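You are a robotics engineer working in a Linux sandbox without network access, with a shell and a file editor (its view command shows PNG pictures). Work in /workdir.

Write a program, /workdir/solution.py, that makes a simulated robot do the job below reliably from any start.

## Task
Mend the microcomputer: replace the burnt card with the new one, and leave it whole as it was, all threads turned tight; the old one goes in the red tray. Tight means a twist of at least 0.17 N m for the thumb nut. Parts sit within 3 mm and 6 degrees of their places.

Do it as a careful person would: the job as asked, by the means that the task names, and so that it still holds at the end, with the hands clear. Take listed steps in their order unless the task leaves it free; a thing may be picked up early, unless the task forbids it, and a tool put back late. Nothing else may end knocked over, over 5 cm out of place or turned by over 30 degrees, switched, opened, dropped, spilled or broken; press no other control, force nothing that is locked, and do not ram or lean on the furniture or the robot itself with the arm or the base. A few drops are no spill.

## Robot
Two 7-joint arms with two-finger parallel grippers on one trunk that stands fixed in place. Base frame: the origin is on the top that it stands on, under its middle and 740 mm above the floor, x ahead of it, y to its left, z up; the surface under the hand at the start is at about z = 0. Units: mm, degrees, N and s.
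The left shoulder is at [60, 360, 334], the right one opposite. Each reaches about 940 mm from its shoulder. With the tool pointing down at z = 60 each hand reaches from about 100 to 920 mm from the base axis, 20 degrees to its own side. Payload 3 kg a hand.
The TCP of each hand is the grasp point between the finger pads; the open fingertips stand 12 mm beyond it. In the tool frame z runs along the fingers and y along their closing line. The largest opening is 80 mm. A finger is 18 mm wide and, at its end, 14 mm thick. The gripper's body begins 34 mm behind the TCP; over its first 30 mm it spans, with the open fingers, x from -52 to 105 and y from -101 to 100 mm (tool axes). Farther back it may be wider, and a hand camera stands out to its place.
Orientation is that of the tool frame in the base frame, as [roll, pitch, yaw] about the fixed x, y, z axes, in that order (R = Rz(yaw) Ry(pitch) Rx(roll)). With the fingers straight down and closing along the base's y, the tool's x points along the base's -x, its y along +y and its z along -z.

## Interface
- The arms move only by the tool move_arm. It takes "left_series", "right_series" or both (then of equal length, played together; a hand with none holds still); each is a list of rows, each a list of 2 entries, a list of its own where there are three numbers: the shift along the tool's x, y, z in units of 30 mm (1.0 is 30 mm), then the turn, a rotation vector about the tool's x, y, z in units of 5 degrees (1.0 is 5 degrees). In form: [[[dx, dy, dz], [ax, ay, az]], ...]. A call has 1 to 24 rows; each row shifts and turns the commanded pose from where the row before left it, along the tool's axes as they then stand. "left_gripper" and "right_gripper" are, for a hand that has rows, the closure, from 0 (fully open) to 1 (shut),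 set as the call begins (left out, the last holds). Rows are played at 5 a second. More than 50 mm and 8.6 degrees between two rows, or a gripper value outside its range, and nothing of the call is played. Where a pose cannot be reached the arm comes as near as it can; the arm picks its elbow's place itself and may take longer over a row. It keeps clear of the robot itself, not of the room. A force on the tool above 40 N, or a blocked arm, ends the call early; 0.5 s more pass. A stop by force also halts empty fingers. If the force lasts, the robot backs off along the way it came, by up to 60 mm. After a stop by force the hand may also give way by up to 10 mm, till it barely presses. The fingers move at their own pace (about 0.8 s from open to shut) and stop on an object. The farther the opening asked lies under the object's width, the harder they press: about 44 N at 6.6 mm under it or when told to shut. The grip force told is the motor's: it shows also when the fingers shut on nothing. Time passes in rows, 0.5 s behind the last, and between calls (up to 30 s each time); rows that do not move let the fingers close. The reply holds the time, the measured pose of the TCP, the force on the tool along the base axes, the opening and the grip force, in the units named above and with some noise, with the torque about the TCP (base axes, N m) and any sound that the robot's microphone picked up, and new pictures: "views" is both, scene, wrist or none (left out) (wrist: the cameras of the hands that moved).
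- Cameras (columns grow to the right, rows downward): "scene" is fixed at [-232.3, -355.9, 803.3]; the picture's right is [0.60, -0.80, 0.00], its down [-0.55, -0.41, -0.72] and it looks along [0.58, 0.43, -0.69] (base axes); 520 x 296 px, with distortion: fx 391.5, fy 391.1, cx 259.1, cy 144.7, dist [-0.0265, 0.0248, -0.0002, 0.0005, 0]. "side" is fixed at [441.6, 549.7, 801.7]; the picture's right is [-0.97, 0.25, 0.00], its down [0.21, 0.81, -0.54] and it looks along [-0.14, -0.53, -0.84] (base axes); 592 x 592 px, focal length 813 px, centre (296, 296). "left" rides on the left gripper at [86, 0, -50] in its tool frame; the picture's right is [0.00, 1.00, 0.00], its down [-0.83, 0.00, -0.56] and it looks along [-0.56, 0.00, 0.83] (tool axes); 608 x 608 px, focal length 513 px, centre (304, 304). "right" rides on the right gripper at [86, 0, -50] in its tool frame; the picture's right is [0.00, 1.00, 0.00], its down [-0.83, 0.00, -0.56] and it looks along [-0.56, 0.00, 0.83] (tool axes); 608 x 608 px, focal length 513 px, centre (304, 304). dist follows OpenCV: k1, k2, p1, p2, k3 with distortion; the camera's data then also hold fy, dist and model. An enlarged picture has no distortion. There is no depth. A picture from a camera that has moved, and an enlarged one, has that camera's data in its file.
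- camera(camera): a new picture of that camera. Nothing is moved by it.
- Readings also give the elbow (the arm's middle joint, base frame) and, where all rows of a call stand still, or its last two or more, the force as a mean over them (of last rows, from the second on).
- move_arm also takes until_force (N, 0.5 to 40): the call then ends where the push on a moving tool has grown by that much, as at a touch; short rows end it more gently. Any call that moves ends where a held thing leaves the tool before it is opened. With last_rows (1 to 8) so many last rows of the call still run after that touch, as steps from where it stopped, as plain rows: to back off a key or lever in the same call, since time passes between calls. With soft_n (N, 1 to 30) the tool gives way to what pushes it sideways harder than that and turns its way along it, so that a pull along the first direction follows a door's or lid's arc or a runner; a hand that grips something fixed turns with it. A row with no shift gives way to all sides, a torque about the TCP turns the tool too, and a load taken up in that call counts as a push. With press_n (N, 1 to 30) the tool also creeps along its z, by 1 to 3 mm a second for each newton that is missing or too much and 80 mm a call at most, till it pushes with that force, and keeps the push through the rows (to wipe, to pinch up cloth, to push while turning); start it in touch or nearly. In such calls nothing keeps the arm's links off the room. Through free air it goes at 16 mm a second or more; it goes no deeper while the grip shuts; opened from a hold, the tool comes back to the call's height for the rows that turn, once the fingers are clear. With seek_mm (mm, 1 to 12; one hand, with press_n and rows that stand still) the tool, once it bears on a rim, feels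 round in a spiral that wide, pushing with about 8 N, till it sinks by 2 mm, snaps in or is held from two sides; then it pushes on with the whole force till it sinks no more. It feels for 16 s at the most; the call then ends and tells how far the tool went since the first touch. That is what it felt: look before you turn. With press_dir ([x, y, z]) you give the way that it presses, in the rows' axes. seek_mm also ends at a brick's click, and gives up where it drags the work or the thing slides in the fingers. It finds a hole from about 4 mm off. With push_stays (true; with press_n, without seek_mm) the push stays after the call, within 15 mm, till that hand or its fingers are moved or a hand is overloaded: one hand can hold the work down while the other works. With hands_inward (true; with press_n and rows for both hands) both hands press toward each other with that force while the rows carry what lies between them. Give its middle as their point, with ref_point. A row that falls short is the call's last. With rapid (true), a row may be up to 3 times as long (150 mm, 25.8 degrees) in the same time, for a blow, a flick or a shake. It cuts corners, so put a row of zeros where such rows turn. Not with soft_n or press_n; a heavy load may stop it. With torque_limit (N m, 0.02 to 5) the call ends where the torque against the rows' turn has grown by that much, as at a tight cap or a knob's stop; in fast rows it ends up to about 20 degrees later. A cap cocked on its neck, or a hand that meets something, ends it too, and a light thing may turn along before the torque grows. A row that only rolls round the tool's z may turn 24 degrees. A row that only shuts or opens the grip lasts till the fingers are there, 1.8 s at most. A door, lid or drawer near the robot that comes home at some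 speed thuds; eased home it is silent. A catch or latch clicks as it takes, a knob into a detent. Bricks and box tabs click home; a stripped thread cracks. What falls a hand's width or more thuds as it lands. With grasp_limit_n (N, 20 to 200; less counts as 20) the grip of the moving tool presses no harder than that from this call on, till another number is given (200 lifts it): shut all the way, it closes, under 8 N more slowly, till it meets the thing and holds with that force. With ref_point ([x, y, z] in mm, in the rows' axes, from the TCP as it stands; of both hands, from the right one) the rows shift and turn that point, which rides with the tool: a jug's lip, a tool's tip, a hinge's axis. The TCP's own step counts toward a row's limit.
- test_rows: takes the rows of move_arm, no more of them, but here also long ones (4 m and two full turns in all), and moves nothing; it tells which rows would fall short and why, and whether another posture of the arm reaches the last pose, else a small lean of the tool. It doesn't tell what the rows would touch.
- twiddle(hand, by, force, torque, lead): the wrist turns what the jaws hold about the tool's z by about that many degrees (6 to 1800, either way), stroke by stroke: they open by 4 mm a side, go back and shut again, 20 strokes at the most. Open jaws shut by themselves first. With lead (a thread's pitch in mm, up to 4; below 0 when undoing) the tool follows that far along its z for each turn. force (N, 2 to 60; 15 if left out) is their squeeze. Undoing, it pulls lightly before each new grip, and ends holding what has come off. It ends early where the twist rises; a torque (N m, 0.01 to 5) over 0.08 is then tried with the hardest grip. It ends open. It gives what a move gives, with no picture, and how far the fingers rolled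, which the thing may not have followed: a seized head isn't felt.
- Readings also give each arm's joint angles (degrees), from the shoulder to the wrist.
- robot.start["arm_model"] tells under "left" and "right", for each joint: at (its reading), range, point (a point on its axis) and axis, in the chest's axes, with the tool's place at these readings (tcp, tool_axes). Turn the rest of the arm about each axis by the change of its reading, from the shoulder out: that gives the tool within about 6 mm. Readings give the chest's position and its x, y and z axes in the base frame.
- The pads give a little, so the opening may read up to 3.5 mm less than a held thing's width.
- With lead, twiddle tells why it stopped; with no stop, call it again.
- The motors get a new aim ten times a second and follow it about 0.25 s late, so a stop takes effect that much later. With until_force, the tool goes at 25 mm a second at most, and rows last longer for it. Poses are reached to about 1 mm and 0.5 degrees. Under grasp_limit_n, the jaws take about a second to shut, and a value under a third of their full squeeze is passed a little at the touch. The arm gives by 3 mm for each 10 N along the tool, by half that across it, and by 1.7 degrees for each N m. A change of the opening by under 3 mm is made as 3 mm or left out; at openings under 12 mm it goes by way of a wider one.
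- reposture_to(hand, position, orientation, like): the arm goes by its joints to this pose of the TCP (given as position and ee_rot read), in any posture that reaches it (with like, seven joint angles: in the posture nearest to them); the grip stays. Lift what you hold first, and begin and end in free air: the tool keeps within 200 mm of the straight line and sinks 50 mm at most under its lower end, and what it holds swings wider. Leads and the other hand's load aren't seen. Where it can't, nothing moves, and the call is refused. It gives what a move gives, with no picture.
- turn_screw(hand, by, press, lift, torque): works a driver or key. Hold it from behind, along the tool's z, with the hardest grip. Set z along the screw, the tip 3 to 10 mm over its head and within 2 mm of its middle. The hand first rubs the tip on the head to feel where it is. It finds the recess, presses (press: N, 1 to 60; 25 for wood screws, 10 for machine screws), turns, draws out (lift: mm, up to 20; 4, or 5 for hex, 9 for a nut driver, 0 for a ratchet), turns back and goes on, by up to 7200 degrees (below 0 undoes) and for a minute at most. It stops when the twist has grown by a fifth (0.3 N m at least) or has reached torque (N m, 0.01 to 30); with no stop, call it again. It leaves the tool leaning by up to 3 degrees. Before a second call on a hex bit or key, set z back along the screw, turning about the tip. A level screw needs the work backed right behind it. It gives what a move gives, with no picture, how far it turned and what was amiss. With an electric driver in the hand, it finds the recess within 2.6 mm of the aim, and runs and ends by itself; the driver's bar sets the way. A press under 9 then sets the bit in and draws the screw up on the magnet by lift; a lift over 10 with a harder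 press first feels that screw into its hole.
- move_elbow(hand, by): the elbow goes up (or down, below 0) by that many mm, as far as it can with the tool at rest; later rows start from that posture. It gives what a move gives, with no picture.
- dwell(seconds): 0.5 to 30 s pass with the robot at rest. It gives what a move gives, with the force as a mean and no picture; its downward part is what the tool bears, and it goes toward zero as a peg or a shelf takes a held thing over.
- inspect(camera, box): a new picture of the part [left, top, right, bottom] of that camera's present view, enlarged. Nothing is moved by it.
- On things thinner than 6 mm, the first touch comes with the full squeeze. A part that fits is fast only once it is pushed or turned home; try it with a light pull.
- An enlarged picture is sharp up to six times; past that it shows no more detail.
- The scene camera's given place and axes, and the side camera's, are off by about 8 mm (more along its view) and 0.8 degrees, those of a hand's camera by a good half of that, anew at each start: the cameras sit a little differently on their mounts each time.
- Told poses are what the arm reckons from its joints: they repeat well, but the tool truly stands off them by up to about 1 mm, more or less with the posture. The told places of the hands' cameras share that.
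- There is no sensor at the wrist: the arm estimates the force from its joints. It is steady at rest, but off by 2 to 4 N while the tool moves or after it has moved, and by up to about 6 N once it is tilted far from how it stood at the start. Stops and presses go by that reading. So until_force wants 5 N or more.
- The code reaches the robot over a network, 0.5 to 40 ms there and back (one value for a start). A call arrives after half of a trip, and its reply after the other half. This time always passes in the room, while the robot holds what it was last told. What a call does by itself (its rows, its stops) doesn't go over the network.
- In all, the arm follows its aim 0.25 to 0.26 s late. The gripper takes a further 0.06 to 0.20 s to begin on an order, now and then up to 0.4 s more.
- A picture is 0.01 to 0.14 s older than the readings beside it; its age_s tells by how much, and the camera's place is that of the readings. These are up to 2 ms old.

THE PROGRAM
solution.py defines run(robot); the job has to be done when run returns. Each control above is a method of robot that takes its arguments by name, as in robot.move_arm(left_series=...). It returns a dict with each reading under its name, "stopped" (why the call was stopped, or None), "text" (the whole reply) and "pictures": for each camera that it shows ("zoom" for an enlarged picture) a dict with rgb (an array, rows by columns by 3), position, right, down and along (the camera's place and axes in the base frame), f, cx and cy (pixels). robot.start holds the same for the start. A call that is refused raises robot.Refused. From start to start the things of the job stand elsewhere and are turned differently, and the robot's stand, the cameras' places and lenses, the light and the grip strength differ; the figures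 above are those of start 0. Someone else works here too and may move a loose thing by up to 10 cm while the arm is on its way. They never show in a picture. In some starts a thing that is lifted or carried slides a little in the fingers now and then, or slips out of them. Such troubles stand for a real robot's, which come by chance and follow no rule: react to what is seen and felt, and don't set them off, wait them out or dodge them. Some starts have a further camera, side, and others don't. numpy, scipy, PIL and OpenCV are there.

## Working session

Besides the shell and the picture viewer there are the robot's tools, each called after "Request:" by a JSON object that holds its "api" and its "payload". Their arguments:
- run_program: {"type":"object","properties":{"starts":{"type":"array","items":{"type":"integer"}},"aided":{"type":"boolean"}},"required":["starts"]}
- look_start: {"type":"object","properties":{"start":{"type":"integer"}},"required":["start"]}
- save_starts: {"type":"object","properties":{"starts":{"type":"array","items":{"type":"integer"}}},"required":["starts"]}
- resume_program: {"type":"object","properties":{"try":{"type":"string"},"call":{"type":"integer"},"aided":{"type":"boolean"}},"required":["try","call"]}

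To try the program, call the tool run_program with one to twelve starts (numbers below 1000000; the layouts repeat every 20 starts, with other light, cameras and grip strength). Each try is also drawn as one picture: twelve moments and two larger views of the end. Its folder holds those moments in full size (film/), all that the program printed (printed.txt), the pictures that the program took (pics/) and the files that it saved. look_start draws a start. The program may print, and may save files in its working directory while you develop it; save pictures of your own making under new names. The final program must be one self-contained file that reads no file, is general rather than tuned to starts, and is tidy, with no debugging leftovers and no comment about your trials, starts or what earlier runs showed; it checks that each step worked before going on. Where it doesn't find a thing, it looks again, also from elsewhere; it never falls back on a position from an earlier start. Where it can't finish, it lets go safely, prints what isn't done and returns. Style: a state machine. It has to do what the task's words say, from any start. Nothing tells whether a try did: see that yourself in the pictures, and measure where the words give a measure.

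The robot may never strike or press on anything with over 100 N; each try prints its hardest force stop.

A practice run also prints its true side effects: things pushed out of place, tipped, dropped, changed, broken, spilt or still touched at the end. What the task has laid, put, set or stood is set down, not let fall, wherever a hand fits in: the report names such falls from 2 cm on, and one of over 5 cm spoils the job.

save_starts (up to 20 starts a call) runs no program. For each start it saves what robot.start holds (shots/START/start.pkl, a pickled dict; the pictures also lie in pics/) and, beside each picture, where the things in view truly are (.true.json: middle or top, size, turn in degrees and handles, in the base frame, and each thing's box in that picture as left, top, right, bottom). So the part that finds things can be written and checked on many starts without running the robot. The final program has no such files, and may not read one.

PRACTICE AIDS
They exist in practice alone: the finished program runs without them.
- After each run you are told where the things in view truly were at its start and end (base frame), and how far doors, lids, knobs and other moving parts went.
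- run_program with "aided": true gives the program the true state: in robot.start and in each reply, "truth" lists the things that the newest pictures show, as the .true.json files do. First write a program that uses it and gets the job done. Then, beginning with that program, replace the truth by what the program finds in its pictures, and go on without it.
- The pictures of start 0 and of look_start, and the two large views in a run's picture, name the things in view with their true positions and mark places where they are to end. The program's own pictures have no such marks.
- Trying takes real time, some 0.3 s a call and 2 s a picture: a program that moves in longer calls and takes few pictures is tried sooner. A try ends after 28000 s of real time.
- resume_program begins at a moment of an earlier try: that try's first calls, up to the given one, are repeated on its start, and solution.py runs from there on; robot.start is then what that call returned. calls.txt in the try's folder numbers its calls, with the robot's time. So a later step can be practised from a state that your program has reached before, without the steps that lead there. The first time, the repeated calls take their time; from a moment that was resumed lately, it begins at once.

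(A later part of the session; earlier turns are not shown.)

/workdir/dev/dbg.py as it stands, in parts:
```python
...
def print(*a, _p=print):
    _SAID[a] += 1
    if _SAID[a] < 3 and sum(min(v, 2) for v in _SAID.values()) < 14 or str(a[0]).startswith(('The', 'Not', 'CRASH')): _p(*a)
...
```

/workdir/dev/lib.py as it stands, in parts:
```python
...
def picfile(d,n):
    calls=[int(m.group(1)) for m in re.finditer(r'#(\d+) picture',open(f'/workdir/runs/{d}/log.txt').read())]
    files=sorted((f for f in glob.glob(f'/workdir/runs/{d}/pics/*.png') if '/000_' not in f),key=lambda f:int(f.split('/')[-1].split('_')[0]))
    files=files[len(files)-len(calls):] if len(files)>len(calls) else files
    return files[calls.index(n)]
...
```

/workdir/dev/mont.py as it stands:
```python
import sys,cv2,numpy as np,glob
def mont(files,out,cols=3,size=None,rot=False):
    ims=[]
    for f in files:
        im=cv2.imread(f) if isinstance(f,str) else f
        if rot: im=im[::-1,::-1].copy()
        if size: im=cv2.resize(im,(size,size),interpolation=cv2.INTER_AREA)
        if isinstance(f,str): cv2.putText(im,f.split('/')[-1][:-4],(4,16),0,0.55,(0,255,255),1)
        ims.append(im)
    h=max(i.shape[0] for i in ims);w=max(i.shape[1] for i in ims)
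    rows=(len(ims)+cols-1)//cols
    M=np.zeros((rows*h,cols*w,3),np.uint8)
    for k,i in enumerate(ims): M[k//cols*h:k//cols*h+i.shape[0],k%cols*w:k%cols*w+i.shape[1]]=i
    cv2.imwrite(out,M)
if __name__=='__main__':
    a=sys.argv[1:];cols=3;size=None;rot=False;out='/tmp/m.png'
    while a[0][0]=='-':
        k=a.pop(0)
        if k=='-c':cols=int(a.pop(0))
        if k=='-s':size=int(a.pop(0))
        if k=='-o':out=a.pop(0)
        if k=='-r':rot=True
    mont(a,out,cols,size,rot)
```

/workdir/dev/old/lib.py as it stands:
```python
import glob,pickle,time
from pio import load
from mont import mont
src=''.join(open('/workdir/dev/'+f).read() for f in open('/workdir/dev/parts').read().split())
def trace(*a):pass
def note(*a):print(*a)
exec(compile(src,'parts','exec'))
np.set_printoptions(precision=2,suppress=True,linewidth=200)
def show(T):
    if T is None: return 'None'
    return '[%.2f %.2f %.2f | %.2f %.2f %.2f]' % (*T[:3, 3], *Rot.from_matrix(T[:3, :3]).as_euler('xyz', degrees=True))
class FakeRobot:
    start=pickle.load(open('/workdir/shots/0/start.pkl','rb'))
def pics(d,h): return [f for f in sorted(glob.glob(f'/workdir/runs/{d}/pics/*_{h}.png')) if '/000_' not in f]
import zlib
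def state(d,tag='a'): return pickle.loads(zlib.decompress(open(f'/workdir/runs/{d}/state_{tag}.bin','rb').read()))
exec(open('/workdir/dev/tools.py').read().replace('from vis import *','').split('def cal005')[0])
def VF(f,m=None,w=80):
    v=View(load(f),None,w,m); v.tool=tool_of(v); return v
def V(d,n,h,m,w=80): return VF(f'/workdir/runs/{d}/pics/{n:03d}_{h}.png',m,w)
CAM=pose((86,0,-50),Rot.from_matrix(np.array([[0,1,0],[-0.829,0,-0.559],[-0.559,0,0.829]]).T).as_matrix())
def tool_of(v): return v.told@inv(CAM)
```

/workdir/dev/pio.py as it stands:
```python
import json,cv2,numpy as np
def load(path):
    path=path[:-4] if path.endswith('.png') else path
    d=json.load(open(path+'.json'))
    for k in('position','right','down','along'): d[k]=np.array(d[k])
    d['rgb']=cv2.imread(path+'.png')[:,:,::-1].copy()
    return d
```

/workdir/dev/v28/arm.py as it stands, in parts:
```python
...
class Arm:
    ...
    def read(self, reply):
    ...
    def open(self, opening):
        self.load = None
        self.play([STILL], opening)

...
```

```bash
cd /workdir/dev; cat vis.py; cat lq.sh; ./lq.sh 031_start147 366 440 170 | grep -v "^ *refit\|in hand" | head -90
```

```text
from collections import Counter
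from contextlib import suppress
from functools import cached_property
from itertools import product

import cv2
import numpy as np
from scipy.ndimage import maximum_filter1d
from scipy.optimize import least_squares
from scipy.spatial import ConvexHull
from scipy.spatial.transform import Rotation as Rot

UP = np.array([0.0, 0.0, 1.0])


def first(pair):
    return pair[0]


def pose(p=(0, 0, 0), R=None):
    T = np.eye(4)
    T[:3, 3] = p
    if R is not None:
        T[:3, :3] = R
    return T


def turn(axis, degrees):
    return Rot.from_euler(axis, degrees, degrees=True).as_matrix()


def upright(x, y, z, yaw=0.0):
    return pose((x, y, z), turn('z', yaw))


def nudge(v):
    """Pose from three shifts (mm) and a rotation vector (degrees); several poses from rows of them."""
    v = np.asarray(v, float)
    T = np.tile(np.eye(4), v.shape[:-1] + (1, 1))
    T[..., :3, 3], T[..., :3, :3] = v[..., :3], Rot.from_rotvec(np.radians(v[..., 3:])).as_matrix()
    return T


def inv(T):
    return pose(-T[:3, :3].T @ T[:3, 3], T[:3, :3].T)


def carry(T, points):
    return np.asarray(points, float) @ T[:3, :3].T + T[:3, 3]


def yaw_of(T):
    return np.degrees(np.arctan2(T[1, 0], T[0, 0]))


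def tilt_of(T):
    return np.degrees(np.arccos(np.clip(T[2, 2], -1, 1)))


def angle_between(A, B):
    return np.degrees(np.arccos(np.clip((np.trace(A[:3, :3].T @ B[:3, :3]) - 1) / 2, -1, 1)))


def distance(A, B):
    return np.linalg.norm((A - B)[:3, 3])


def wrap(angle, period=360.0):
    return (angle + period / 2) % period - period / 2


def raised(T, by):
    return pose((0, 0, by)) @ T


def drawn_back(T, by):
    """A tool pose moved back along its fingers."""
    return T @ pose((0, 0, -by))


def carry_each(poses, points):
    """The points as each of several poses puts them: (poses, points, 3)."""
    poses = np.asarray(poses)
    return points @ poses[:, :3, :3].transpose(0, 2, 1) + poses[:, None, :3, 3]


def block(xs, ys, zs, step=10.0):
    """Points that fill a box given by three (low, high) pairs."""
    axes = [np.linspace(low, high, int(np.ceil((high - low) / step)) + 1) for low, high in (xs, ys, zs)]
    return np.stack(np.meshgrid(*axes, indexing='ij'), -1).reshape(-1, 3)


def ramp(values, zero, one):
    return np.clip((values - zero) / (one - zero), 0, 1)


class View:
    """A hand camera's picture.

    `mount` corrects the camera's told pose; `screens` are the solids, with their poses,
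    that the hand itself puts in front of the camera.
    """

    def __init__(self, picture, mount, screens):
        self.rgb, self.screens = np.asarray(picture['rgb'], np.float32), screens
        self.f = picture['f']
        self.centre = np.array([picture['cx'], picture['cy']]) - 0.5
        axes = np.column_stack([picture['right'], picture['down'], picture['along']])
        self.told = pose(picture['position'], Rot.from_matrix(axes).as_matrix())
        self.T = self.told if mount is None else self.told @ mount
        self.smooth = cv2.GaussianBlur(self.rgb, (0, 0), 0.6)

    @property
    def eye(self):
        return self.T[:3, 3]

    def pixels(self, local):
        return self.f * local[..., :2] / np.maximum(local[..., 2:], 1e-3) + self.centre

    def project(self, points):
        return self.pixels(carry(inv(self.T), points))

    def shows(self, uv, margin=0):
        h, w = self.rgb.shape[:2]
        return np.all((uv >= margin) & (uv <= np.array([w, h]) - 1 - margin), axis=-1)

    def unhidden(self, points):
        return ~np.any([solid.hides(carry(inv(T), points), carry(inv(T), self.eye)) for solid, T in self.screens], 0)

    @cached_property
    def clear(self):
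        """1 at the pixels that no screen covers, else 0."""
        mask = np.ones(self.rgb.shape[:2], np.float32)
        for solid, T in self.screens:
            cv2.fillConvexPoly(mask, cv2.convexHull(np.int32(self.project(carry(T, solid.corners)))), 0)
        return cv2.erode(mask, np.ones((5, 5), np.uint8))

    def sees(self, uv):
        return self.shows(uv, 2) & (self.sample(self.clear, uv) > 0.5)

    @cached_property
    def hues(self):
        """Red against blue and green against both, as logarithms: these hardly change in shadow."""
        r, g, b = np.moveaxis(np.log(cv2.GaussianBlur(self.rgb, (0, 0), 1.0) + 2), -1, 0)
        return np.dstack([r - b, 2 * g - r - b])

    @cached_property
    def colours(self):
        """How well each pixel answers to some named colours, from 0 to 1."""
        warm, green = np.moveaxis(self.hues, -1, 0)
        grey = cv2.GaussianBlur(self.rgb.mean(2), (0, 0), 1.0) + 5
        around = cv2.morphologyEx(grey, cv2.MORPH_CLOSE, np.ones((self.span(45),) * 2, np.uint8))
        red, dark = ramp(green, -0.3, -0.55) * ramp(warm, 0.6, 0.9), ramp(grey / around, 0.8, 0.55)
        board = ramp(green, 0.25, 0.5) * ramp(green - warm, 0.05, 0.3)
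        yellow = ramp(green, 0.28, 0.5) * ramp(warm, 0.45, 0.7) * ramp(green - warm, 0.55, 0.25)
        tab = cv2.morphologyEx(yellow, cv2.MORPH_OPEN, cv2.getStructuringElement(cv2.MORPH_ELLIPSE, (self.span(5),) * 2))
        return {'yellow': yellow, 'not yellow': 1 - tab, 'red': red, 'not red': 1 - red,
                'green': board, 'not green': 1 - board, 'blue': ramp(warm, -0.45, -0.8),
                'board': np.maximum(board, 0.7 * ramp(grey, 50, 35)),
                'dark': dark * ramp(np.abs(green), 0.5, 0.25), 'not dark': 1 - dark}

    def span(self, size):
        """About how many pixels a length on the bench covers."""
        return int(np.clip(size * self.f / self.eye[2], 3, 300)) | 1

    def on_plane(self, uv, z):
        uv = np.asarray(uv, float)
        rays = np.concatenate([(uv - self.centre) / self.f, np.ones(uv.shape[:-1] + (1,))], -1)
        rays = rays @ self.T[:3, :3].T
        return self.eye + rays * ((z - self.eye[2]) / rays[..., 2:])

    def sample(self, image, uv):
        uv = uv.astype(np.float32)
        return cv2.remap(image, uv[..., 0], uv[..., 1], cv2.INTER_LINEAR, borderMode=cv2.BORDER_REPLICATE)

    def plan(self, image, middle, z, half, cell):
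        """The image laid on the level plane z (rows along x, columns along y)."""
        steps = np.arange(-half, half + cell / 2, cell)
        x, y = np.meshgrid(middle[0] + steps, middle[1] + steps, indexing='ij')
        points = np.stack([x, y, np.full_like(x, z)], -1)
        uv = self.project(points)
        return self.sample(image, uv), self.shows(uv), points


class Edges:
    """Points on a thing's edges, with their directions.

    `side` points across each edge, out of the face that it bounds; `sign` is +1 where
    that face is brighter than what lies beyond, -1 where darker and 0 where unknown.
    """

    def __init__(self, points, side, along, sign=0):
        self.points = np.asarray(points, float).reshape(-1, 3)
        self.side = np.broadcast_to(np.asarray(side, float), self.points.shape)
        self.along = np.broadcast_to(np.asarray(along, float), self.points.shape)
        self.sign = np.broadcast_to(sign, len(self.points))

    def __add__(self, other):
        return Edges(*(np.concatenate([getattr(self, k), getattr(other, k)])
                       for k in ('points', 'side', 'along', 'sign')))

    def where(self, keep):
        return Edges(self.points[keep], self.side[keep], self.along[keep], self.sign[keep])

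    def facing_away(self, eye):
        """Keeps the edges whose side wall is hidden from the eye."""
        return self.where(np.sum((eye - self.points) * self.side, 1) < 0)


def line(a, b, side, sign=0, step=2.0):
    a, b = np.array(a, float), np.array(b, float)
    length = np.linalg.norm(b - a)
    count = max(1, round(length / step))
    return Edges(a + np.outer((np.arange(count) + 0.5) / count, b - a), side, (b - a) / length, sign)


def arc(centre, radius, start=0, end=360, count=36, sign=0, hole=False):
    a = np.radians(start + (end - start) * (np.arange(count) + 0.5) / count)
    out = np.column_stack([np.cos(a), np.sin(a), 0 * a])
    return Edges(np.asarray(centre) + radius * out, -out if hole else out, np.cross(UP, out), sign)


def joined(parts):
    parts = list(parts)
    return sum(parts[1:], parts[0])


class Solid:
    """A convex body."""

    def __init__(self, corners, sign=0):
        self.corners = np.asarray(corners, float)
        hull = ConvexHull(self.corners)
        self.planes = hull.equations
        lines, faces = [], []
        for (i, k), j in np.ndenumerate(hull.neighbors):
            m, n = self.planes[[i, j], :3]
            if i < j and m @ n < 0.9999:
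                lines.append(line(*self.corners[np.delete(hull.simplices[i], k)], m + n, sign))
                faces += [(i, j)] * len(lines[-1].points)
        self.edges, self.faces = joined(lines), np.array(faces)

    def outline(self, eye):
        front = (self.planes @ np.r_[eye, 1] > 0)[self.faces]
        return self.edges.where(front[:, 0] != front[:, 1])

    def hides(self, points, eye):
        """True where the body lies between a point and the eye."""
        start = points @ self.planes[:, :3].T + self.planes[:, 3] + 0.1
        end = self.planes @ np.r_[eye, 1] + 0.1
        share = start / np.where(start == end, 1e-9, start - end)
        enter = np.where(start > 0, np.where(end > 0, np.inf, share), 0).max(-1)
        return enter < np.where((start <= 0) & (end > 0), share, 1).min(-1)


def box(xs, ys, zs, bevel=0.0):
    """A box from three (low, high) pairs, with bevelled edges."""
    corners = np.array([(x, y, z) for x in xs for y in ys for z in zs], float)
    inward = np.sign(corners.mean(0) - corners) * bevel
    return Solid(np.vstack([corners + inward * (1 - axis) for axis in np.eye(3)]) if bevel else corners)


def round_body(rings, sign=0, middle=(0, 0), count=32):
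    """A body of revolution from (radius, height) pairs."""
    return Solid(np.vstack([arc((*middle, z), radius, count=count).points for radius, z in rings]), sign)


class Model:
    """A thing as a camera sees it: the outlines of its solids and the marks on them."""

    def __init__(self, solids, marks=(), screens=()):
        self.solids, self.marks, self.screens = solids, list(marks), list(screens)

    def __call__(self, eye):
        edges = joined([solid.outline(eye) for solid in self.solids] + self.marks)
        hidden = np.any([solid.hides(edges.points, eye) for solid in self.solids + self.screens], 0)
        return edges.where(~hidden)


FINGER = Solid([(x * s, y, z) for s in (-1, 1) for x, y, z in
                ((10.5, -1.5, 13.2), (10.5, 15, 13.2), (10.5, -1.5, -10), (13, 14, -36), (13, 45, -36))])


def match_edges(view, edges, T, reach):
    """Seeks each edge point across its line, up to `reach` pixels from where T puts it."""
    to_camera = inv(view.T) @ T
    uv = view.pixels(carry(to_camera, edges.points))
    along = view.pixels(carry(to_camera, edges.points + 0.1 * edges.along)) - uv
    along /= np.linalg.norm(along, axis=1, keepdims=True) + 1e-12
    normal = along[:, ::-1] * [1, -1]
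    outward = view.pixels(carry(to_camera, edges.points + 0.1 * edges.side)) - uv
    normal *= np.where(np.sum(outward * normal, 1) < 0, -1, 1)[:, None]
    offsets = np.arange(-reach - 1.5, reach + 1.6, 0.5)
    across = uv[:, None] + offsets[None, :, None] * normal[:, None]
    profile = np.mean([view.sample(view.smooth, across + k * along[:, None]) for k in (-1.5, 0, 1.5)], 0)
    fall = (profile[:, :-4] - profile[:, 4:]) / (profile.mean(1, keepdims=True) + 20)
    offsets = offsets[2:-2]
    strength = np.where(edges.sign[:, None] == 0, np.sqrt(np.mean(fall ** 2, 2)),
                        edges.sign[:, None] * fall.mean(2))
    inner = strength[:, 1:-1]
    peak = (inner >= strength[:, :-2]) & (inner > strength[:, 2:]) & (inner > 0.035)
    merit = np.where(peak, np.sqrt(np.abs(inner)) * np.exp(-0.7 * (offsets[1:-1] / reach) ** 2), 0)
    rows, best = np.arange(len(uv)), merit.argmax(1) + 1
    a, b, c = (strength[rows, best + k] for k in (-1, 0, 1))
    shift = offsets[best] + 0.25 * (a - c) / np.minimum(a - 2 * b + c, -1e-6)
    shown = view.shows(uv, 4) & view.unhidden(carry(T, edges.points))
    found = shown & (merit.max(1) > 0)
    return edges.points[found], (uv + shift[:, None] * normal)[found], normal[found], shown.sum()


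def misfit(view, match, to_camera):
    points, uv, normal, _ = match
    return np.sum((view.pixels(carry(to_camera, points)) - uv) * normal, 1)


def fit(views, model, T, slack, reaches=(8, 5, 3, 2)):
    """Moves the pose T till model(eye) lies on the pictures' edges.

    `slack` holds the expected errors of T along and about its own axes (0: fixed).
    Returns the pose and the share of edge points that agree with it.
    """
    slack = np.array(slack, float)
    free = slack > 0

    def posed(x):
        v = np.zeros(6)
        v[free] = x * slack[free]
        return T @ nudge(v)

    x, share = np.zeros(free.sum()), 0.0
    for reach in reaches:
        now = posed(x)
        matches = [match_edges(v, model(carry(inv(now), v.eye)), now, reach) for v in views]
        if sum(len(m[0]) for m in matches) < 12:
            return T, 0.0

        def errors(x):
            return np.concatenate([misfit(v, m, inv(v.T) @ posed(x)) for v, m in zip(views, matches)])

        scale = max(0.4, reach / 4)
        x = least_squares(lambda x: np.r_[softened(errors(x), scale), x], x, max_nfev=15).x
        share = np.sum(np.abs(errors(x)) < 1.0) / sum(m[3] for m in matches)
    return posed(x), share


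def softened(errors, scale):
    """Residuals whose squares grow only logarithmically, so that stray edges count little."""
    return np.sign(errors) * np.sqrt(np.log1p((errors / scale) ** 2))
#!/bin/bash
# lg.sh run from to [width]  : compact log between call numbers
awk -v a=${2:-0} -v b=${3:-99999} '{ if (match($0,/^  #[0-9]+/)) n=substr($0,4,RLENGTH-3)+0; if (n>=a && n<=b) print }' /workdir/runs/$1/log.txt | grep -v ' picture ' | sed -e 's/ q\[[^]]*\]//' -e 's/stopped in row [0-9]* ([a-z]* hand): //' -e 's/the force on the tool changed by as much as was asked[^|]*/TOUCH/' -e 's/the torque grew by the amount asked[^|]*/TORQUE/' -e 's/stops so far: [0-9]*, the hardest at [0-9]* N//' -e 's/^ *//' -e 's/\.00\b//g' | sed -e 's/hardest press of base, trunk or arm so far: [0-9]* N | stops so far: [0-9]*//' | grep -v -E "refit|TRUE (cage|lid|.* nut)|in hand" | cut -c1-${4:-150}
#367 t663.2 L go<rise<travel p[341.3 299.1 150.5] y-15.1 F[0.4, -2.0, 2.0] T-0.38 w50.0 
#368 t666.8 L travel<withdraw<use p[279.0 90.2 360.0] y-89.9 F[-0.8, -0.9, 0.2] T-0.11 w50.0 
#369 t669.0 L swing<stand_by<withdraw p[440.4 360.1 399.5] y-0.2 F[-0.5, -1.1, -1.0] T-0.2 w50.0 
#370 t672.4 L swing<stand_by<withdraw p[111.2 947.6 400.0] y85.1 F[-0.4, -0.3, -0.2] T-0.17 w50.0 
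#371 t675.4 R swing<use<insert p[439.8 -359.1 399.9] y0.1 F[-0.1, -0.8, 0.2] T-0.02 w80.0 
#372 t677.9 R swing<use<insert p[279.0 91.0 359.9] y90.0 F[1.9, -0.8, 0.5] T-0.04 w80.0 
#373 t680.1 R travel<views_of<locate p[310.3 268.7 150.7] y100.0 F[1.7, -0.9, 0.2] T0.02 w80.0 
#374 t680.8 R go<travel<views_of p[311.0 268.2 148.6] y99.9 F[1.4, -0.6, 0.3] T0.04 w80.0 
#376 t681.5 R go<rise<travel p[311.0 268.1 149.8] y99.9 F[2.1, 0.6, -0.6] T-0.01 w80.0 
#377 t683.7 R travel<views_of<locate p[343.5 295.8 150.6] y160.2 F[0.7, -1.2, 1.3] T-0.02 w80.0 
#378 t684.4 R go<travel<views_of p[342.6 296.1 147.5] y160.1 F[0.3, 0.7, 1.4] T-0.03 w80.0 
examine new card [303.59 310.16   4.49] 1.3 [311.18 308.49 3.55 | 89.76 -1.07 75.13]
TRUE new card [277.4 317.5   3.4] err [-0.6  1.5 -1.6] yaw 75.1/166.0 tilt 89.8/90
grip left 98.4 tight 0 [306.91 309.48 17.71 | 178.49 -44.75 166.20]
#380 t691.3 R go<rise<travel p[342.5 296.3 150.7] y160.1 F[0.5, -0.8, -0.3] T-0.14 w80.0 
#381 t694.0 R travel<withdraw<use p[278.1 91.6 360.5] y89.5 F[1.5, 0.7, 0.1] T0.14 w80.0 
#382 t696.2 R swing<stand_by<withdraw p[439.9 -360.2 400.3] y-0.1 F[1.1, 0.3, 0.3] T-0.03 w80.0 
#383 t699.5 R swing<stand_by<withdraw p[111.0 -947.5 400.1] y-84.8 F[1.3, 0.4, -0.1] T-0.06 w80.0 
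#384 t702.6 L swing<use<take p[439.7 359.9 399.8] y0.3 F[-0.9, 0.6, -0.1] T0.06 w50.0 
#385 t704.8 L swing<use<take p[279.8 90.5 360.4] y-90.0 F[-1.4, -0.6, 0.3] T-0.12 w50.0 
#386 t708.4 L travel<take<fetch p[336.0 301.0 149.6] y-14.9 F[-1.7, -2.1, 0.2] T-0.38 w50.0 
#387 t709.9 L go<travel<take p[337.4 301.2 49.0] y-14.9 F[-0.9, -1.7, 0.1] T-0.1 w50.0 
TRUE new card [277.5 316.6   3.7] err [-0.5  0.6 -1.3] yaw 75.7/166.0 tilt 90.2/90
#389 t711.0 L go<approach<grasp p[329.3 303.2 44.5] y-13.9 F[-0.5, -1.8, 0.5] T-0.17 w50.0 
#390 t712.7 L feel<approach<grasp p[311.1 307.9 22.0] y-14.4 F[-1.9, -1.4, 2.4] T-0.09 w50.0 
#391 t714.2 L feel<approach<grasp p[307.5 309.5 18.3] y-14.4 F[-0.7, -2.0, 2.8] T-0.12 w50.0 
#392 t715.3 L shut<grasp<take p[307.2 308.5 18.2] y-14.4 F[-0.4, -1.5, 2.7] T-0.02 w34.9 
#393 t719.4 L feel<lift<take p[306.6 309.0 62.6] y-14.4 F[-0.4, 0.1, 0.4] T-0.15 w34.9 
hold [-12.19 0.24 8.51 | -130.38 0.65 88.71] lean -49.6 share 0.79
TRUE new card [276.3 316.8  48.2] err [-0.7 -0.2 -0.8] yaw 76.2/172.0 tilt 90.0/90
spot [308 308 0 | 0 0 -15]
#395 t720.9 L travel<touch_bench<put_down p[308.5 307.7 59.1] y-15.0 F[-1.5, -0.6, 0.9] T-0.24 w34.9 
#396 t721.8 L go<descend<travel p[307.9 308.1 49.5] y-14.9 F[0.2, -1.3, 1.7] T-0.07 w34.9 
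#397 t723.3 L feel<lower<touch_bench p[307.8 308.3 29.0] y-14.9 F[-0.9, -0.9, 1.6] T-0.12 w34.9 
#398 t726.2 L feel<lower<touch_bench p[308.9 307.9 18.2] y-14.8 F[-0.5, -1.5, 2.1] T-0.21 w34.9 TOUCH
TRUE new card [278.6 315.8   3.9] err [-0.4 -0.2 -1.1] yaw 75.7/-158.0 tilt 90.2/90
#399 t727.1 L open<release<put_down p[308.4 308.2 18.2] y-15.3 F[-0.1, -1.6, 1.2] T-0.1 w49.9 
#400 t728.2 L go<release<put_down p[336.1 300.1 52.8] y-15.3 F[-0.3, -1.2, 0.9] T-0.32 w49.9 
#401 t729.4 L go<rise<travel p[335.7 300.6 149.3] y-15.3 F[-0.8, -1.8, 0.7] T-0.21 w49.9 
#402 t731.5 L travel<views_of<locate p[329.3 267.5 150.4] y-59.8 F[-0.2, -1.0, 0.7] T-0.16 w79.9 
#403 t732.2 L go<travel<views_of p[329.0 267.8 146.1] y-60.1 F[-0.8, -0.7, 1.6] T-0.05 w79.9 
#405 t732.9 L go<rise<travel p[328.6 268.1 149.9] y-60.1 F[-0.8, -1.6, 0.5] T-0.01 w79.9 
#406 t737.0 L travel<views_of<locate p[344.9 323.1 149.8] y-160.0 F[-1.7, -0.5, 0.6] T-0.11 w79.9 
#407 t738.6 L raise_elbow<travel<views_of p[344.9 323.1 149.8] y-159.9 F[-1.2, -2.7, 1.2] T-0.12 w79.9 left hand out of reach, approached as far as the arm can: row 1
examine new card [304.81 309.19   3.84] 1.37 [311.89 308.51 3.69 | 89.90 -0.50 75.27]
TRUE new card [278.  317.4   3.6] err [ 0.   0.4 -1.4] yaw 75.3/165.0 tilt 89.9/90
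grip left 72.1 tight 6 [308.67 309.29 16.99 | 179.22 -49.90 165.87]
#409 t749.7 L travel<take<fetch p[341.9 302.0 149.6] y-25.7 F[-0.6, -1.9, 0.4] T-0.2 w49.9 
#410 t750.8 L travel<take<fetch p[341.9 300.2 149.9] y-14.8 F[-1.9, -1.7, -0.3] T-0.35 w49.9 
#411 t752.5 L go<travel<take p[340.9 301.1 45.5] y-14.4 F[-0.4, -1.6, 1.9] T-0.37 w49.9 
TRUE new card [277.8 317.1   3.5] err [-0.2  0.1 -1.5] yaw 75.2/165.0 tilt 90.1/90
#413 t753.3 L go<approach<grasp p[334.4 301.4 39.7] y-14.9 F[1.3, -2.0, 1.5] T-0.16 w49.9 
#414 t755.0 L feel<approach<grasp p[312.0 308.6 21.5] y-14.9 F[0.5, -1.4, 1.7] T-0.23 w49.9 
#415 t756.5 L feel<approach<grasp p[308.0 309.8 16.9] y-14.9 F[0.3, -1.9, 1.4] T-0.12 w49.9 
#416 t757.5 L shut<grasp<take p[307.7 308.6 17.1] y-14.9 F[0.2, -2.5, 2.1] T-0.22 w34.9 
#417 t761.6 L feel<lift<take p[307.8 308.8 62.0] y-14.9 F[0.4, -1.8, 1.6] T-0.32 w34.9 
hold [-13.34 0.64 5.54 | -139.66 -0.77 90.22] lean -40.3 share 0.75
TRUE new card [278.2 317.2  48.5] err [ 0.2  0.2 -0.5] yaw 75.6/172.0 tilt 90.5/90
spot [404 164 0 | 0 0 -120]
#419 t767.6 L travel<touch_bench<pivot p[396.6 176.2 106.4] y-111.3 F[-0.4, -0.8, -0.7] T-0.12 w34.9 
#420 t768.5 L travel<touch_bench<pivot p[404.0 163.9 103.9] y-119.7 F[1.1, -0.4, -1.0] T-0.14 w34.9 
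#421 t770.4 L raise_elbow<travel<touch_bench p[404.2 163.4 103.9] y-120.2 F[1.6, -1.5, -1.0] T-0.16 w34.9 left hand out of reach, approached as far as the arm can: row 1
#422 t771.5 L go<descend<travel p[404.0 164.4 93.4] y-119.6 F[-0.8, -2.0, -0.8] T-0.18 w34.9 
#423 t773.0 L feel<lower<touch_bench p[404.1 164.1 72.7] y-120.2 F[-0.4, -0.4, -0.4] T-0.11 w34.9 
#424 t775.9 L feel<lower<touch_bench p[404.2 164.4 63.0] y-120.2 F[0.5, -0.1, 1.8] T0.02 w34.9 TOUCH
#425 t777.1 L pivot<fetch<insert p[403.7 163.8 63.0] y-120.2 F[-0.1, -0.9, 0.3] T-0.08 w35.2 
#426 t782.4 L feel<pivot<fetch p[433.6 215.6 54.6] y-120.0 F[-0.8, -0.8, 2.5] T-0.1 w35.3 
#427 t783.6 L shut<pivot<fetch p[433.6 215.6 54.6] y-120.0 F[-0.4, -0.9, 1.4] T-0.07 w35.0 
#428 t785.3 L go<pivot<fetch p[432.9 215.5 84.3] y-119.9 F[0.2, -1.2, -0.8] T-0.25 w35.0 
hold [-16.41 1.32 9.31 | -174.99 -0.18 90.36] lean -5.0 share 0.82
TRUE new card [415.5 183.   56.5] err [-2.5 -8.  -3.5] yaw -30.3/-120.0 tilt 31.2/32
#430 t786.6 L go<rise<travel p[433.0 214.8 100.9] y-120.0 F[-0.3, -1.9, 0.1] T-0.04 w35.0 
#431 t789.3 L travel<insert p[277.6 121.6 204.5] y-89.9 F[-1.3, -0.6, 0.0] T-0.07 w35.0 
#432 t790.1 L raise_elbow<travel<insert p[277.5 121.6 204.3] y-89.4 F[-2.3, -0.8, -1.6] T-0.08 w35.0 left hand out of reach, approached as far as the arm can: row 1
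#433 t791.1 L go<descend<travel p[277.8 121.6 198.5] y-89.9 F[-2.1, 0.3, 0.8] T-0.12 w35.0 
#435 t794.2 L go<descend<insert p[277.1 123.2 158.9] y-89.4 F[-1.2, -1.0, 0.3] T0.12 w35.0 
hold [-10.43 -0.76 2.71 | -175.54 0.15 90.17] lean -4.5 share 0.79
TRUE new card [276.8 112.4 122.1] err [-0.2  0.4 -0.9] yaw 0.5/-90.0 tilt 0.6/1
#438 t796.8 L go<settle<insert p[278.7 117.4 149.4] y-89.4 F[-2.2, -1.0, -0.6] T-0.1 w35.0 
#439 t797.5 L go<settle<insert p[279.2 116.9 146.4] y-90.0 F[-1.7, -0.7, -0.1] T-0.12 w35.0 
#440 t798.2 L go<settle<insert p[279.5 117.0 144.2] y-89.4 F[-1.6, -1.1, -0.4] T0.09 w35.0 
Traceback (most recent call last):
File "solution.py", line 2213, in develop
job.run(d['state'])
~~~~~~~^^^^^^^^^^^^
File "solution.py", line 1313, in run
state = action(*things) or (names + [None])[names.index(state) + 1]
~~~~~~^^^^^^^^^
File "solution.py", line 1987, in insert
arm.feel(raised(goal, -3), 8, 2)
```

```bash
cd /workdir/runs; grep -c "leant" 030_*/log.txt; grep -h "hardest" 030_*/printed.txt | head -20; ls 030_start158 | head -40; grep -n "STATE\|TROUBLE" 030_start158/log.txt | head -40
```

```text
030_start142/log.txt:0
030_start143/log.txt:0
030_start144/log.txt:0
030_start145/log.txt:0
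030_start146/log.txt:0
030_start147/log.txt:0
030_start148/log.txt:0
030_start149/log.txt:0
030_start150/log.txt:0
030_start151/log.txt:0
030_start158/log.txt:0
030_start161/log.txt:0
calls.txt
film
film.png
log.txt
pics
printed.txt
solution.py
state_0000.bin
state_0026.bin
state_0074.bin
state_0083.bin
state_0147.bin
state_0156.bin
state_0173.bin
state_0263.bin
state_0358.bin
state_0368.bin
state_0447.bin
state_0542.bin
state_0574.bin
state_0647.bin
state_0691.bin
state_0799.bin
state_0890.bin
3:STATE survey the bench call 0
44:STATE undo the right nut call 26
112:STATE put the right nut aside call 74
126:STATE put the right nut aside call 83
128:STATE undo the left nut call 83
216:STATE put the left nut aside call 147
231:STATE put the left nut aside call 156
233:STATE put the lid aside call 156
262:TROUBLE put the lid aside the lid slipped out of the fingers
264:STATE put the lid aside call 173
362:TROUBLE put the lid aside the fingers missed the lid
365:STATE put the lid aside call 263
474:TROUBLE put the lid aside the lid cannot be found
475:STATE put the lid aside call 358
487:TROUBLE put the lid aside the fingers missed the lid
490:STATE put the lid aside call 368
580:TROUBLE put the lid aside the fingers missed the lid
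583:STATE put the lid aside call 447
688:TROUBLE put the lid aside the fingers missed the lid
691:STATE put the lid aside call 542
729:TROUBLE put the lid aside the fingers missed the lid
732:STATE put the lid aside call 574
815:TROUBLE put the lid aside the left hand did not get where it was sent
818:STATE put the lid aside call 647
867:TROUBLE put the lid aside the fingers missed the lid
870:STATE put the lid aside call 691
993:TROUBLE put the lid aside the right hand did not get where it was sent
996:STATE put the lid aside call 799
1102:TROUBLE put the lid aside the lid cannot be found
1103:STATE put the lid aside call 890
1204:TROUBLE put the lid aside the lid cannot be found
```

```bash
cd /workdir/dev; ./lq.sh 030_start158 156 265 190 | head -80; ./py <<'EOF'
from lib import *
import re
calls=[int(m.group(1)) for m in re.finditer(r'#(\d+) picture',open('/workdir/runs/030_start158/log.txt').read())]
print([c for c in calls if 150<c<300])
ims=[cv2.imread(picfile('030_start158',c)) for c in [c for c in calls if 173<c<300][:6]]
cv2.imwrite('/workdir/dev/v.png',np.vstack([np.hstack(ims[:3]),np.hstack(ims[3:])]))
EOF
```

```text
AT left nut [292.6 245.2   9.2] yaw -60.2 tilt 0.0
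STATE put the left nut aside call 156
grip right 3.7 tight 0 [292.62 245.23 18.69 | 180 0 30]
STATE put the lid aside call 156
grip left 1.7 tight 0 [228.75 89.68 120 | 180 0 89.39]
grip left 1.7 tight 0 [228.75 89.68 120 | 180 0 89.39]
#157 t282.7 R go<rise<travel p[290.4 242.9 150.0] y210.0 F[-0.9, 0.8, -0.5] T0.12 w35.7 
#158 t286.2 R travel<withdraw<use p[227.5 89.9 359.8] y89.2 F[0.0, 0.4, 0.1] T0.09 w35.7 
#159 t289.1 R swing<stand_by<withdraw p[440.8 -359.0 399.7] y-0.2 F[0.8, 1.0, 0.6] T0.04 w35.7 
#160 t292.2 R swing<stand_by<withdraw p[111.6 -947.7 399.8] y-85.0 F[0.6, 0.4, 0.0] T0.04 w35.7 
#161 t295.4 L swing<use<take p[439.9 359.4 400.0] y-0.0 F[0.2, 0.8, -1.0] T0.05 w35.7 
#162 t297.8 L swing<use<take p[228.5 89.5 360.6] y-90.8 F[1.3, 0.4, -2.0] T0.04 w35.7 
#163 t299.5 L travel<take<park p[228.2 89.8 164.1] y-90.6 F[-0.3, 1.3, -1.1] T0.05 w35.7 
AT lid [228.8  89.6 115.5] yaw 0.1 tilt 0.0
#165 t300.6 L go<approach<grasp p[229.1 90.0 155.5] y-89.6 F[0.0, -1.9, -1.2] T0.0 w35.7 
#166 t302.4 L feel<approach<grasp p[228.6 89.2 125.8] y-90.1 F[1.9, -0.4, -0.2] T0.1 w35.7 
#167 t303.8 L feel<approach<grasp p[228.7 89.1 120.1] y-90.1 F[1.0, -0.3, 0.0] T0.01 w35.7 
#168 t304.9 L shut<grasp<take p[228.8 89.1 120.1] y-90.0 F[2.0, -0.3, -0.1] T0.06 w13.7 
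#169 t306.8 L feel<lift<take p[228.9 89.8 135.8] y-90.1 F[0.6, 1.6, -2.5] T0.03 w13.7 
hold [0.03 -0.65 15.04 | 179.90 -0.11 90.29] lean 0.1 share 0.96
AT lid [228.3  89.9 131.3] yaw -0.4 tilt 0.1
spot [484 612 0 | 0 0 -90]
routes [ 410.  313.  243.  896. 1060. 1103.  881.  314.  317.  367.  306.  937. 1336. 1331.  948.  319.  368.]
#171 t307.9 L go<rise<travel p[228.7 89.9 159.3] y-90.1 F[1.1, -0.7, -4.1] T-0.08 w13.7 
#172 t309.3 L travel<touch_bench<put_down p[308.5 157.0 158.6] y-90.2 F[1.6, 0.2, -0.4] T0.03 w0.0 the held thing left the tool; the commanded pose is now the measured one
TROUBLE put the lid aside the lid slipped out of the fingers
#173 t311.6 L feel<back_off p[308.6 157.4 203.7] y-90.2 F[-0.1, -0.5, -2.1] T-0.03 w0.0 
STATE put the lid aside call 173
#174 t312.7 L travel<views_of<locate p[308.3 160.6 165.0] y-100.0 F[1.4, -0.6, -0.1] T0.17 w80.2 
#176 t315.3 L travel<views_of<locate p[311.7 155.8 164.6] y-180.1 F[0.7, -0.3, -1.2] T0.01 w80.2 
#177 t316.1 L raise_elbow<travel<views_of p[311.8 156.0 164.6] y-179.8 F[0.6, -0.4, -1.2] T0.01 w80.2 left hand out of reach, approached as far as the arm can: row 1
examine lid [307.8 157.   15. ] 0.82 [329.54 149.46 24.62 | -0.05 3.67 12.93]
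#179 t322.2 L travel<views_of<places_to_examine p[358.9 200.2 290.3] y-140.2 F[-0.6, -0.6, -0.9] T-0.02 w80.2 
#180 t323.3 L raise_elbow<travel<views_of p[358.9 199.9 289.9] y-140.4 F[0.3, -2.4, -0.6] T0.03 w80.2 left hand out of reach, approached as far as the arm can: row 1
#182 t325.6 L travel<views_of<places_to_examine p[241.0 39.1 265.7] y-119.8 F[2.8, -1.5, -0.3] T0.36 w80.2 
#184 t331.8 L travel<views_of<locate p[332.6 117.4 162.2] y-99.7 F[-0.1, 0.2, -0.5] T0.09 w80.2 
#186 t334.4 L travel<views_of<locate p[335.1 113.1 162.0] y-180.3 F[0.8, -1.4, -1.7] T-0.03 w80.2 
examine lid [332.19 113.26  12.  ] 0.82 [329.54 149.46 24.62 | -0.05 3.67 12.93]
#188 t342.8 L travel<views_of<places_to_examine p[422.7 299.6 289.6] y-59.6 F[0.1, -2.4, -1.0] T-0.01 w80.2 
#190 t345.4 L travel<views_of<places_to_examine p[391.6 218.9 289.7] y20.0 F[0.8, 0.4, -2.5] T-0.09 w80.2 
#191 t346.4 L raise_elbow<travel<views_of p[391.6 218.9 289.6] y19.8 F[0.5, 0.9, -2.9] T-0.02 w80.2 left hand out of reach, approached as far as the arm can: row 1
#193 t353.7 L travel<views_of<places_to_examine p[326.9 295.2 295.4] y-60.2 F[2.9, -2.0, -2.4] T0.06 w80.2 
#195 t356.7 L travel<views_of<places_to_examine p[376.8 448.8 263.2] y-120.1 F[1.0, -0.2, -1.7] T0.01 w80.2 
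#196 t358.3 L raise_elbow<travel<views_of p[377.3 448.1 263.9] y-119.9 F[-0.1, 1.3, -1.9] T-0.07 w80.2 left hand out of reach, approached as far as the arm can: row 1
#198 t365.2 L travel<views_of<places_to_examine p[182.7 109.3 263.8] y-80.2 F[2.5, -1.0, -0.7] T-0.01 w80.2 
#199 t367.0 L raise_elbow<travel<views_of p[182.9 109.3 263.8] y-80.1 F[2.4, -2.4, -0.2] T0.0 w80.2 left hand out of reach, approached as far as the arm can: row 1
routes [ 896.  259. 1088. 1388. 1361. 1015.  226.  219.  219.  263. 1120. 1481. 1447. 1200.  240.  222.  228.]
#201 t372.4 L travel<views_of<places_to_examine p[264.5 87.1 263.9] y-200.2 F[1.6, -0.1, -1.0] T-0.06 w80.2 
#202 t373.8 L travel<views_of<places_to_examine p[291.4 194.1 263.3] y-200.1 F[1.1, 0.4, -1.4] T0.06 w80.2 
#203 t374.8 L raise_elbow<travel<views_of p[291.9 193.7 263.3] y-200.0 F[2.4, 0.0, -1.3] T-0.07 w80.2 left hand out of reach, approached as far as the arm can: row 1
#205 t381.2 L travel<views_of<locate p[336.5 145.2 161.4] y-139.8 F[1.0, -0.2, -1.0] T0.11 w80.2 
#207 t383.8 L travel<views_of<locate p[333.2 146.1 162.8] y-59.8 F[-0.1, -1.1, 0.3] T0.01 w80.2 
examine lid [334.19 142.86  12.  ] 0.98 [344.92 83.56 24.99 | 0 3.72 12.91]
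#209 t390.1 L travel<views_of<places_to_examine p[165.3 36.7 294.8] y-80.6 F[1.8, -0.7, -1.9] T0.07 w80.2 
#210 t391.2 L raise_elbow<travel<views_of p[165.7 36.9 294.5] y-80.4 F[2.6, -1.4, -3.2] T0.04 w80.2 left hand out of reach, approached as far as the arm can: row 1
#212 t396.2 L travel<views_of<places_to_examine p[193.4 13.9 290.2] y-240.1 F[-0.3, 0.9, 0.0] T0.09 w80.2 
#213 t397.0 L raise_elbow<travel<views_of p[193.4 14.0 289.9] y-239.8 F[-0.4, 0.9, 0.0] T0.08 w80.2 left hand out of reach, approached as far as the arm can: row 1
#215 t404.4 L travel<views_of<places_to_examine p[319.1 52.3 289.3] y-100.1 F[0.1, -2.4, -0.2] T-0.12 w80.2 
#217 t407.0 L travel<views_of<places_to_examine p[374.6 -13.8 290.8] y-180.2 F[-0.7, 0.4, 0.1] T0.02 w80.2 
#219 t415.2 L travel<views_of<places_to_examine p[388.6 72.6 291.0] y-0.0 F[2.6, 0.9, 1.1] T0.01 w80.2 
routes [285. 337. 292. 294. 292. 292. 292. 294. 337. 395. 343. 298. 327. 300. 300. 311. 395.]
#221 t418.2 L travel<views_of<places_to_examine p[466.1 137.6 289.4] y-100.3 F[0.7, -0.4, -0.5] T-0.05 w80.2 
routes [ 293.  387.  336.  293.  290.  289.  289.  333.  386. 1298.  390.  295. 1137.  356.  289.  384. 1292.]
#223 t425.7 L travel<views_of<places_to_examine p[455.1 475.2 289.9] y-39.6 F[-0.1, 0.5, -1.2] T0.0 w80.2 
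#224 t426.7 L raise_elbow<travel<views_of p[455.0 474.9 289.8] y-39.5 F[-0.8, 1.5, -1.4] T0.0 w80.2 left hand out of reach, approached as far as the arm can: row 1
#226 t429.3 L travel<views_of<places_to_examine p[456.8 389.2 289.8] y39.9 F[1.4, 0.4, 0.4] T-0.06 w80.2 
#228 t434.8 L travel<views_of<places_to_examine p[342.0 484.5 295.2] y-19.9 F[-0.2, -2.7, -1.2] T-0.11 w80.2 
#229 t435.7 L raise_elbow<travel<views_of p[341.8 484.3 294.4] y-19.7 F[-0.2, -2.5, -1.4] T-0.11 w80.2 left hand out of reach, approached as far as the arm can: row 1
#231 t438.1 L travel<views_of<places_to_examine p[238.6 618.5 263.8] y-60.4 F[1.1, -2.1, -0.2] T0.06 w80.2 
#232 t439.9 L raise_elbow<travel<views_of p[239.2 618.2 263.9] y-60.4 F[0.3, -0.8, 0.3] T0.17 w80.2 left hand out of reach, approached as far as the arm can: row 1
#234 t446.5 L travel<withdraw<use p[228.4 89.9 360.2] y-90.6 F[-1.3, -0.3, -0.2] T0.02 w80.2 
#235 t448.2 L raise_elbow<travel<withdraw p[228.6 90.1 360.0] y-90.6 F[1.0, -1.7, -0.8] T0.06 w80.2 left hand out of reach, approached as far as the arm can: row 1
#236 t450.2 L swing<stand_by<withdraw p[440.2 360.1 400.3] y0.2 F[-0.3, -0.5, -0.7] T0.03 w80.2 
#237 t453.5 L swing<stand_by<withdraw p[111.2 947.3 400.2] y84.8 F[2.1, -0.4, -0.7] T0.06 w80.2 
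#238 t456.6 R swing<use<views_of p[440.5 -358.9 399.8] y-0.1 F[-0.8, -1.5, 1.2] T0.11 w35.7 
#239 t460.1 R swing<use<views_of p[229.0 89.6 359.6] y89.2 F[0.4, 0.4, 0.0] T0.13 w35.7 
#240 t462.8 R travel<views_of<places_to_examine p[115.7 4.4 263.1] y160.3 F[-0.1, -0.3, 0.1] T0.11 w79.8 
routes [ 541.  222.  905. 1225.  615.  602.  588.  478.  210.  216. 1257. 1456. 1246.  647. 1183.  260.  216.]
#242 t468.2 R travel<views_of<places_to_examine p[179.1 23.9 263.9] y31.4 F[0.2, -0.1, 0.6] T0.14 w79.8 
#243 t469.8 R travel<views_of<places_to_examine p[111.7 97.9 264.7] y20.2 F[1.0, 0.4, 0.2] T0.01 w79.8 
[156, 164, 170, 175, 178, 181, 183, 185, 187, 189, 192, 194, 197, 200, 204, 206, 208, 211, 214, 216, 218, 220, 222, 225, 227, 230, 233, 241, 244, 246, 249, 251, 253, 255, 257, 266, 268, 270, 272, 274, 276, 278, 280, 282, 284, 286, 288, 290, 292, 294, 297, 299]
```

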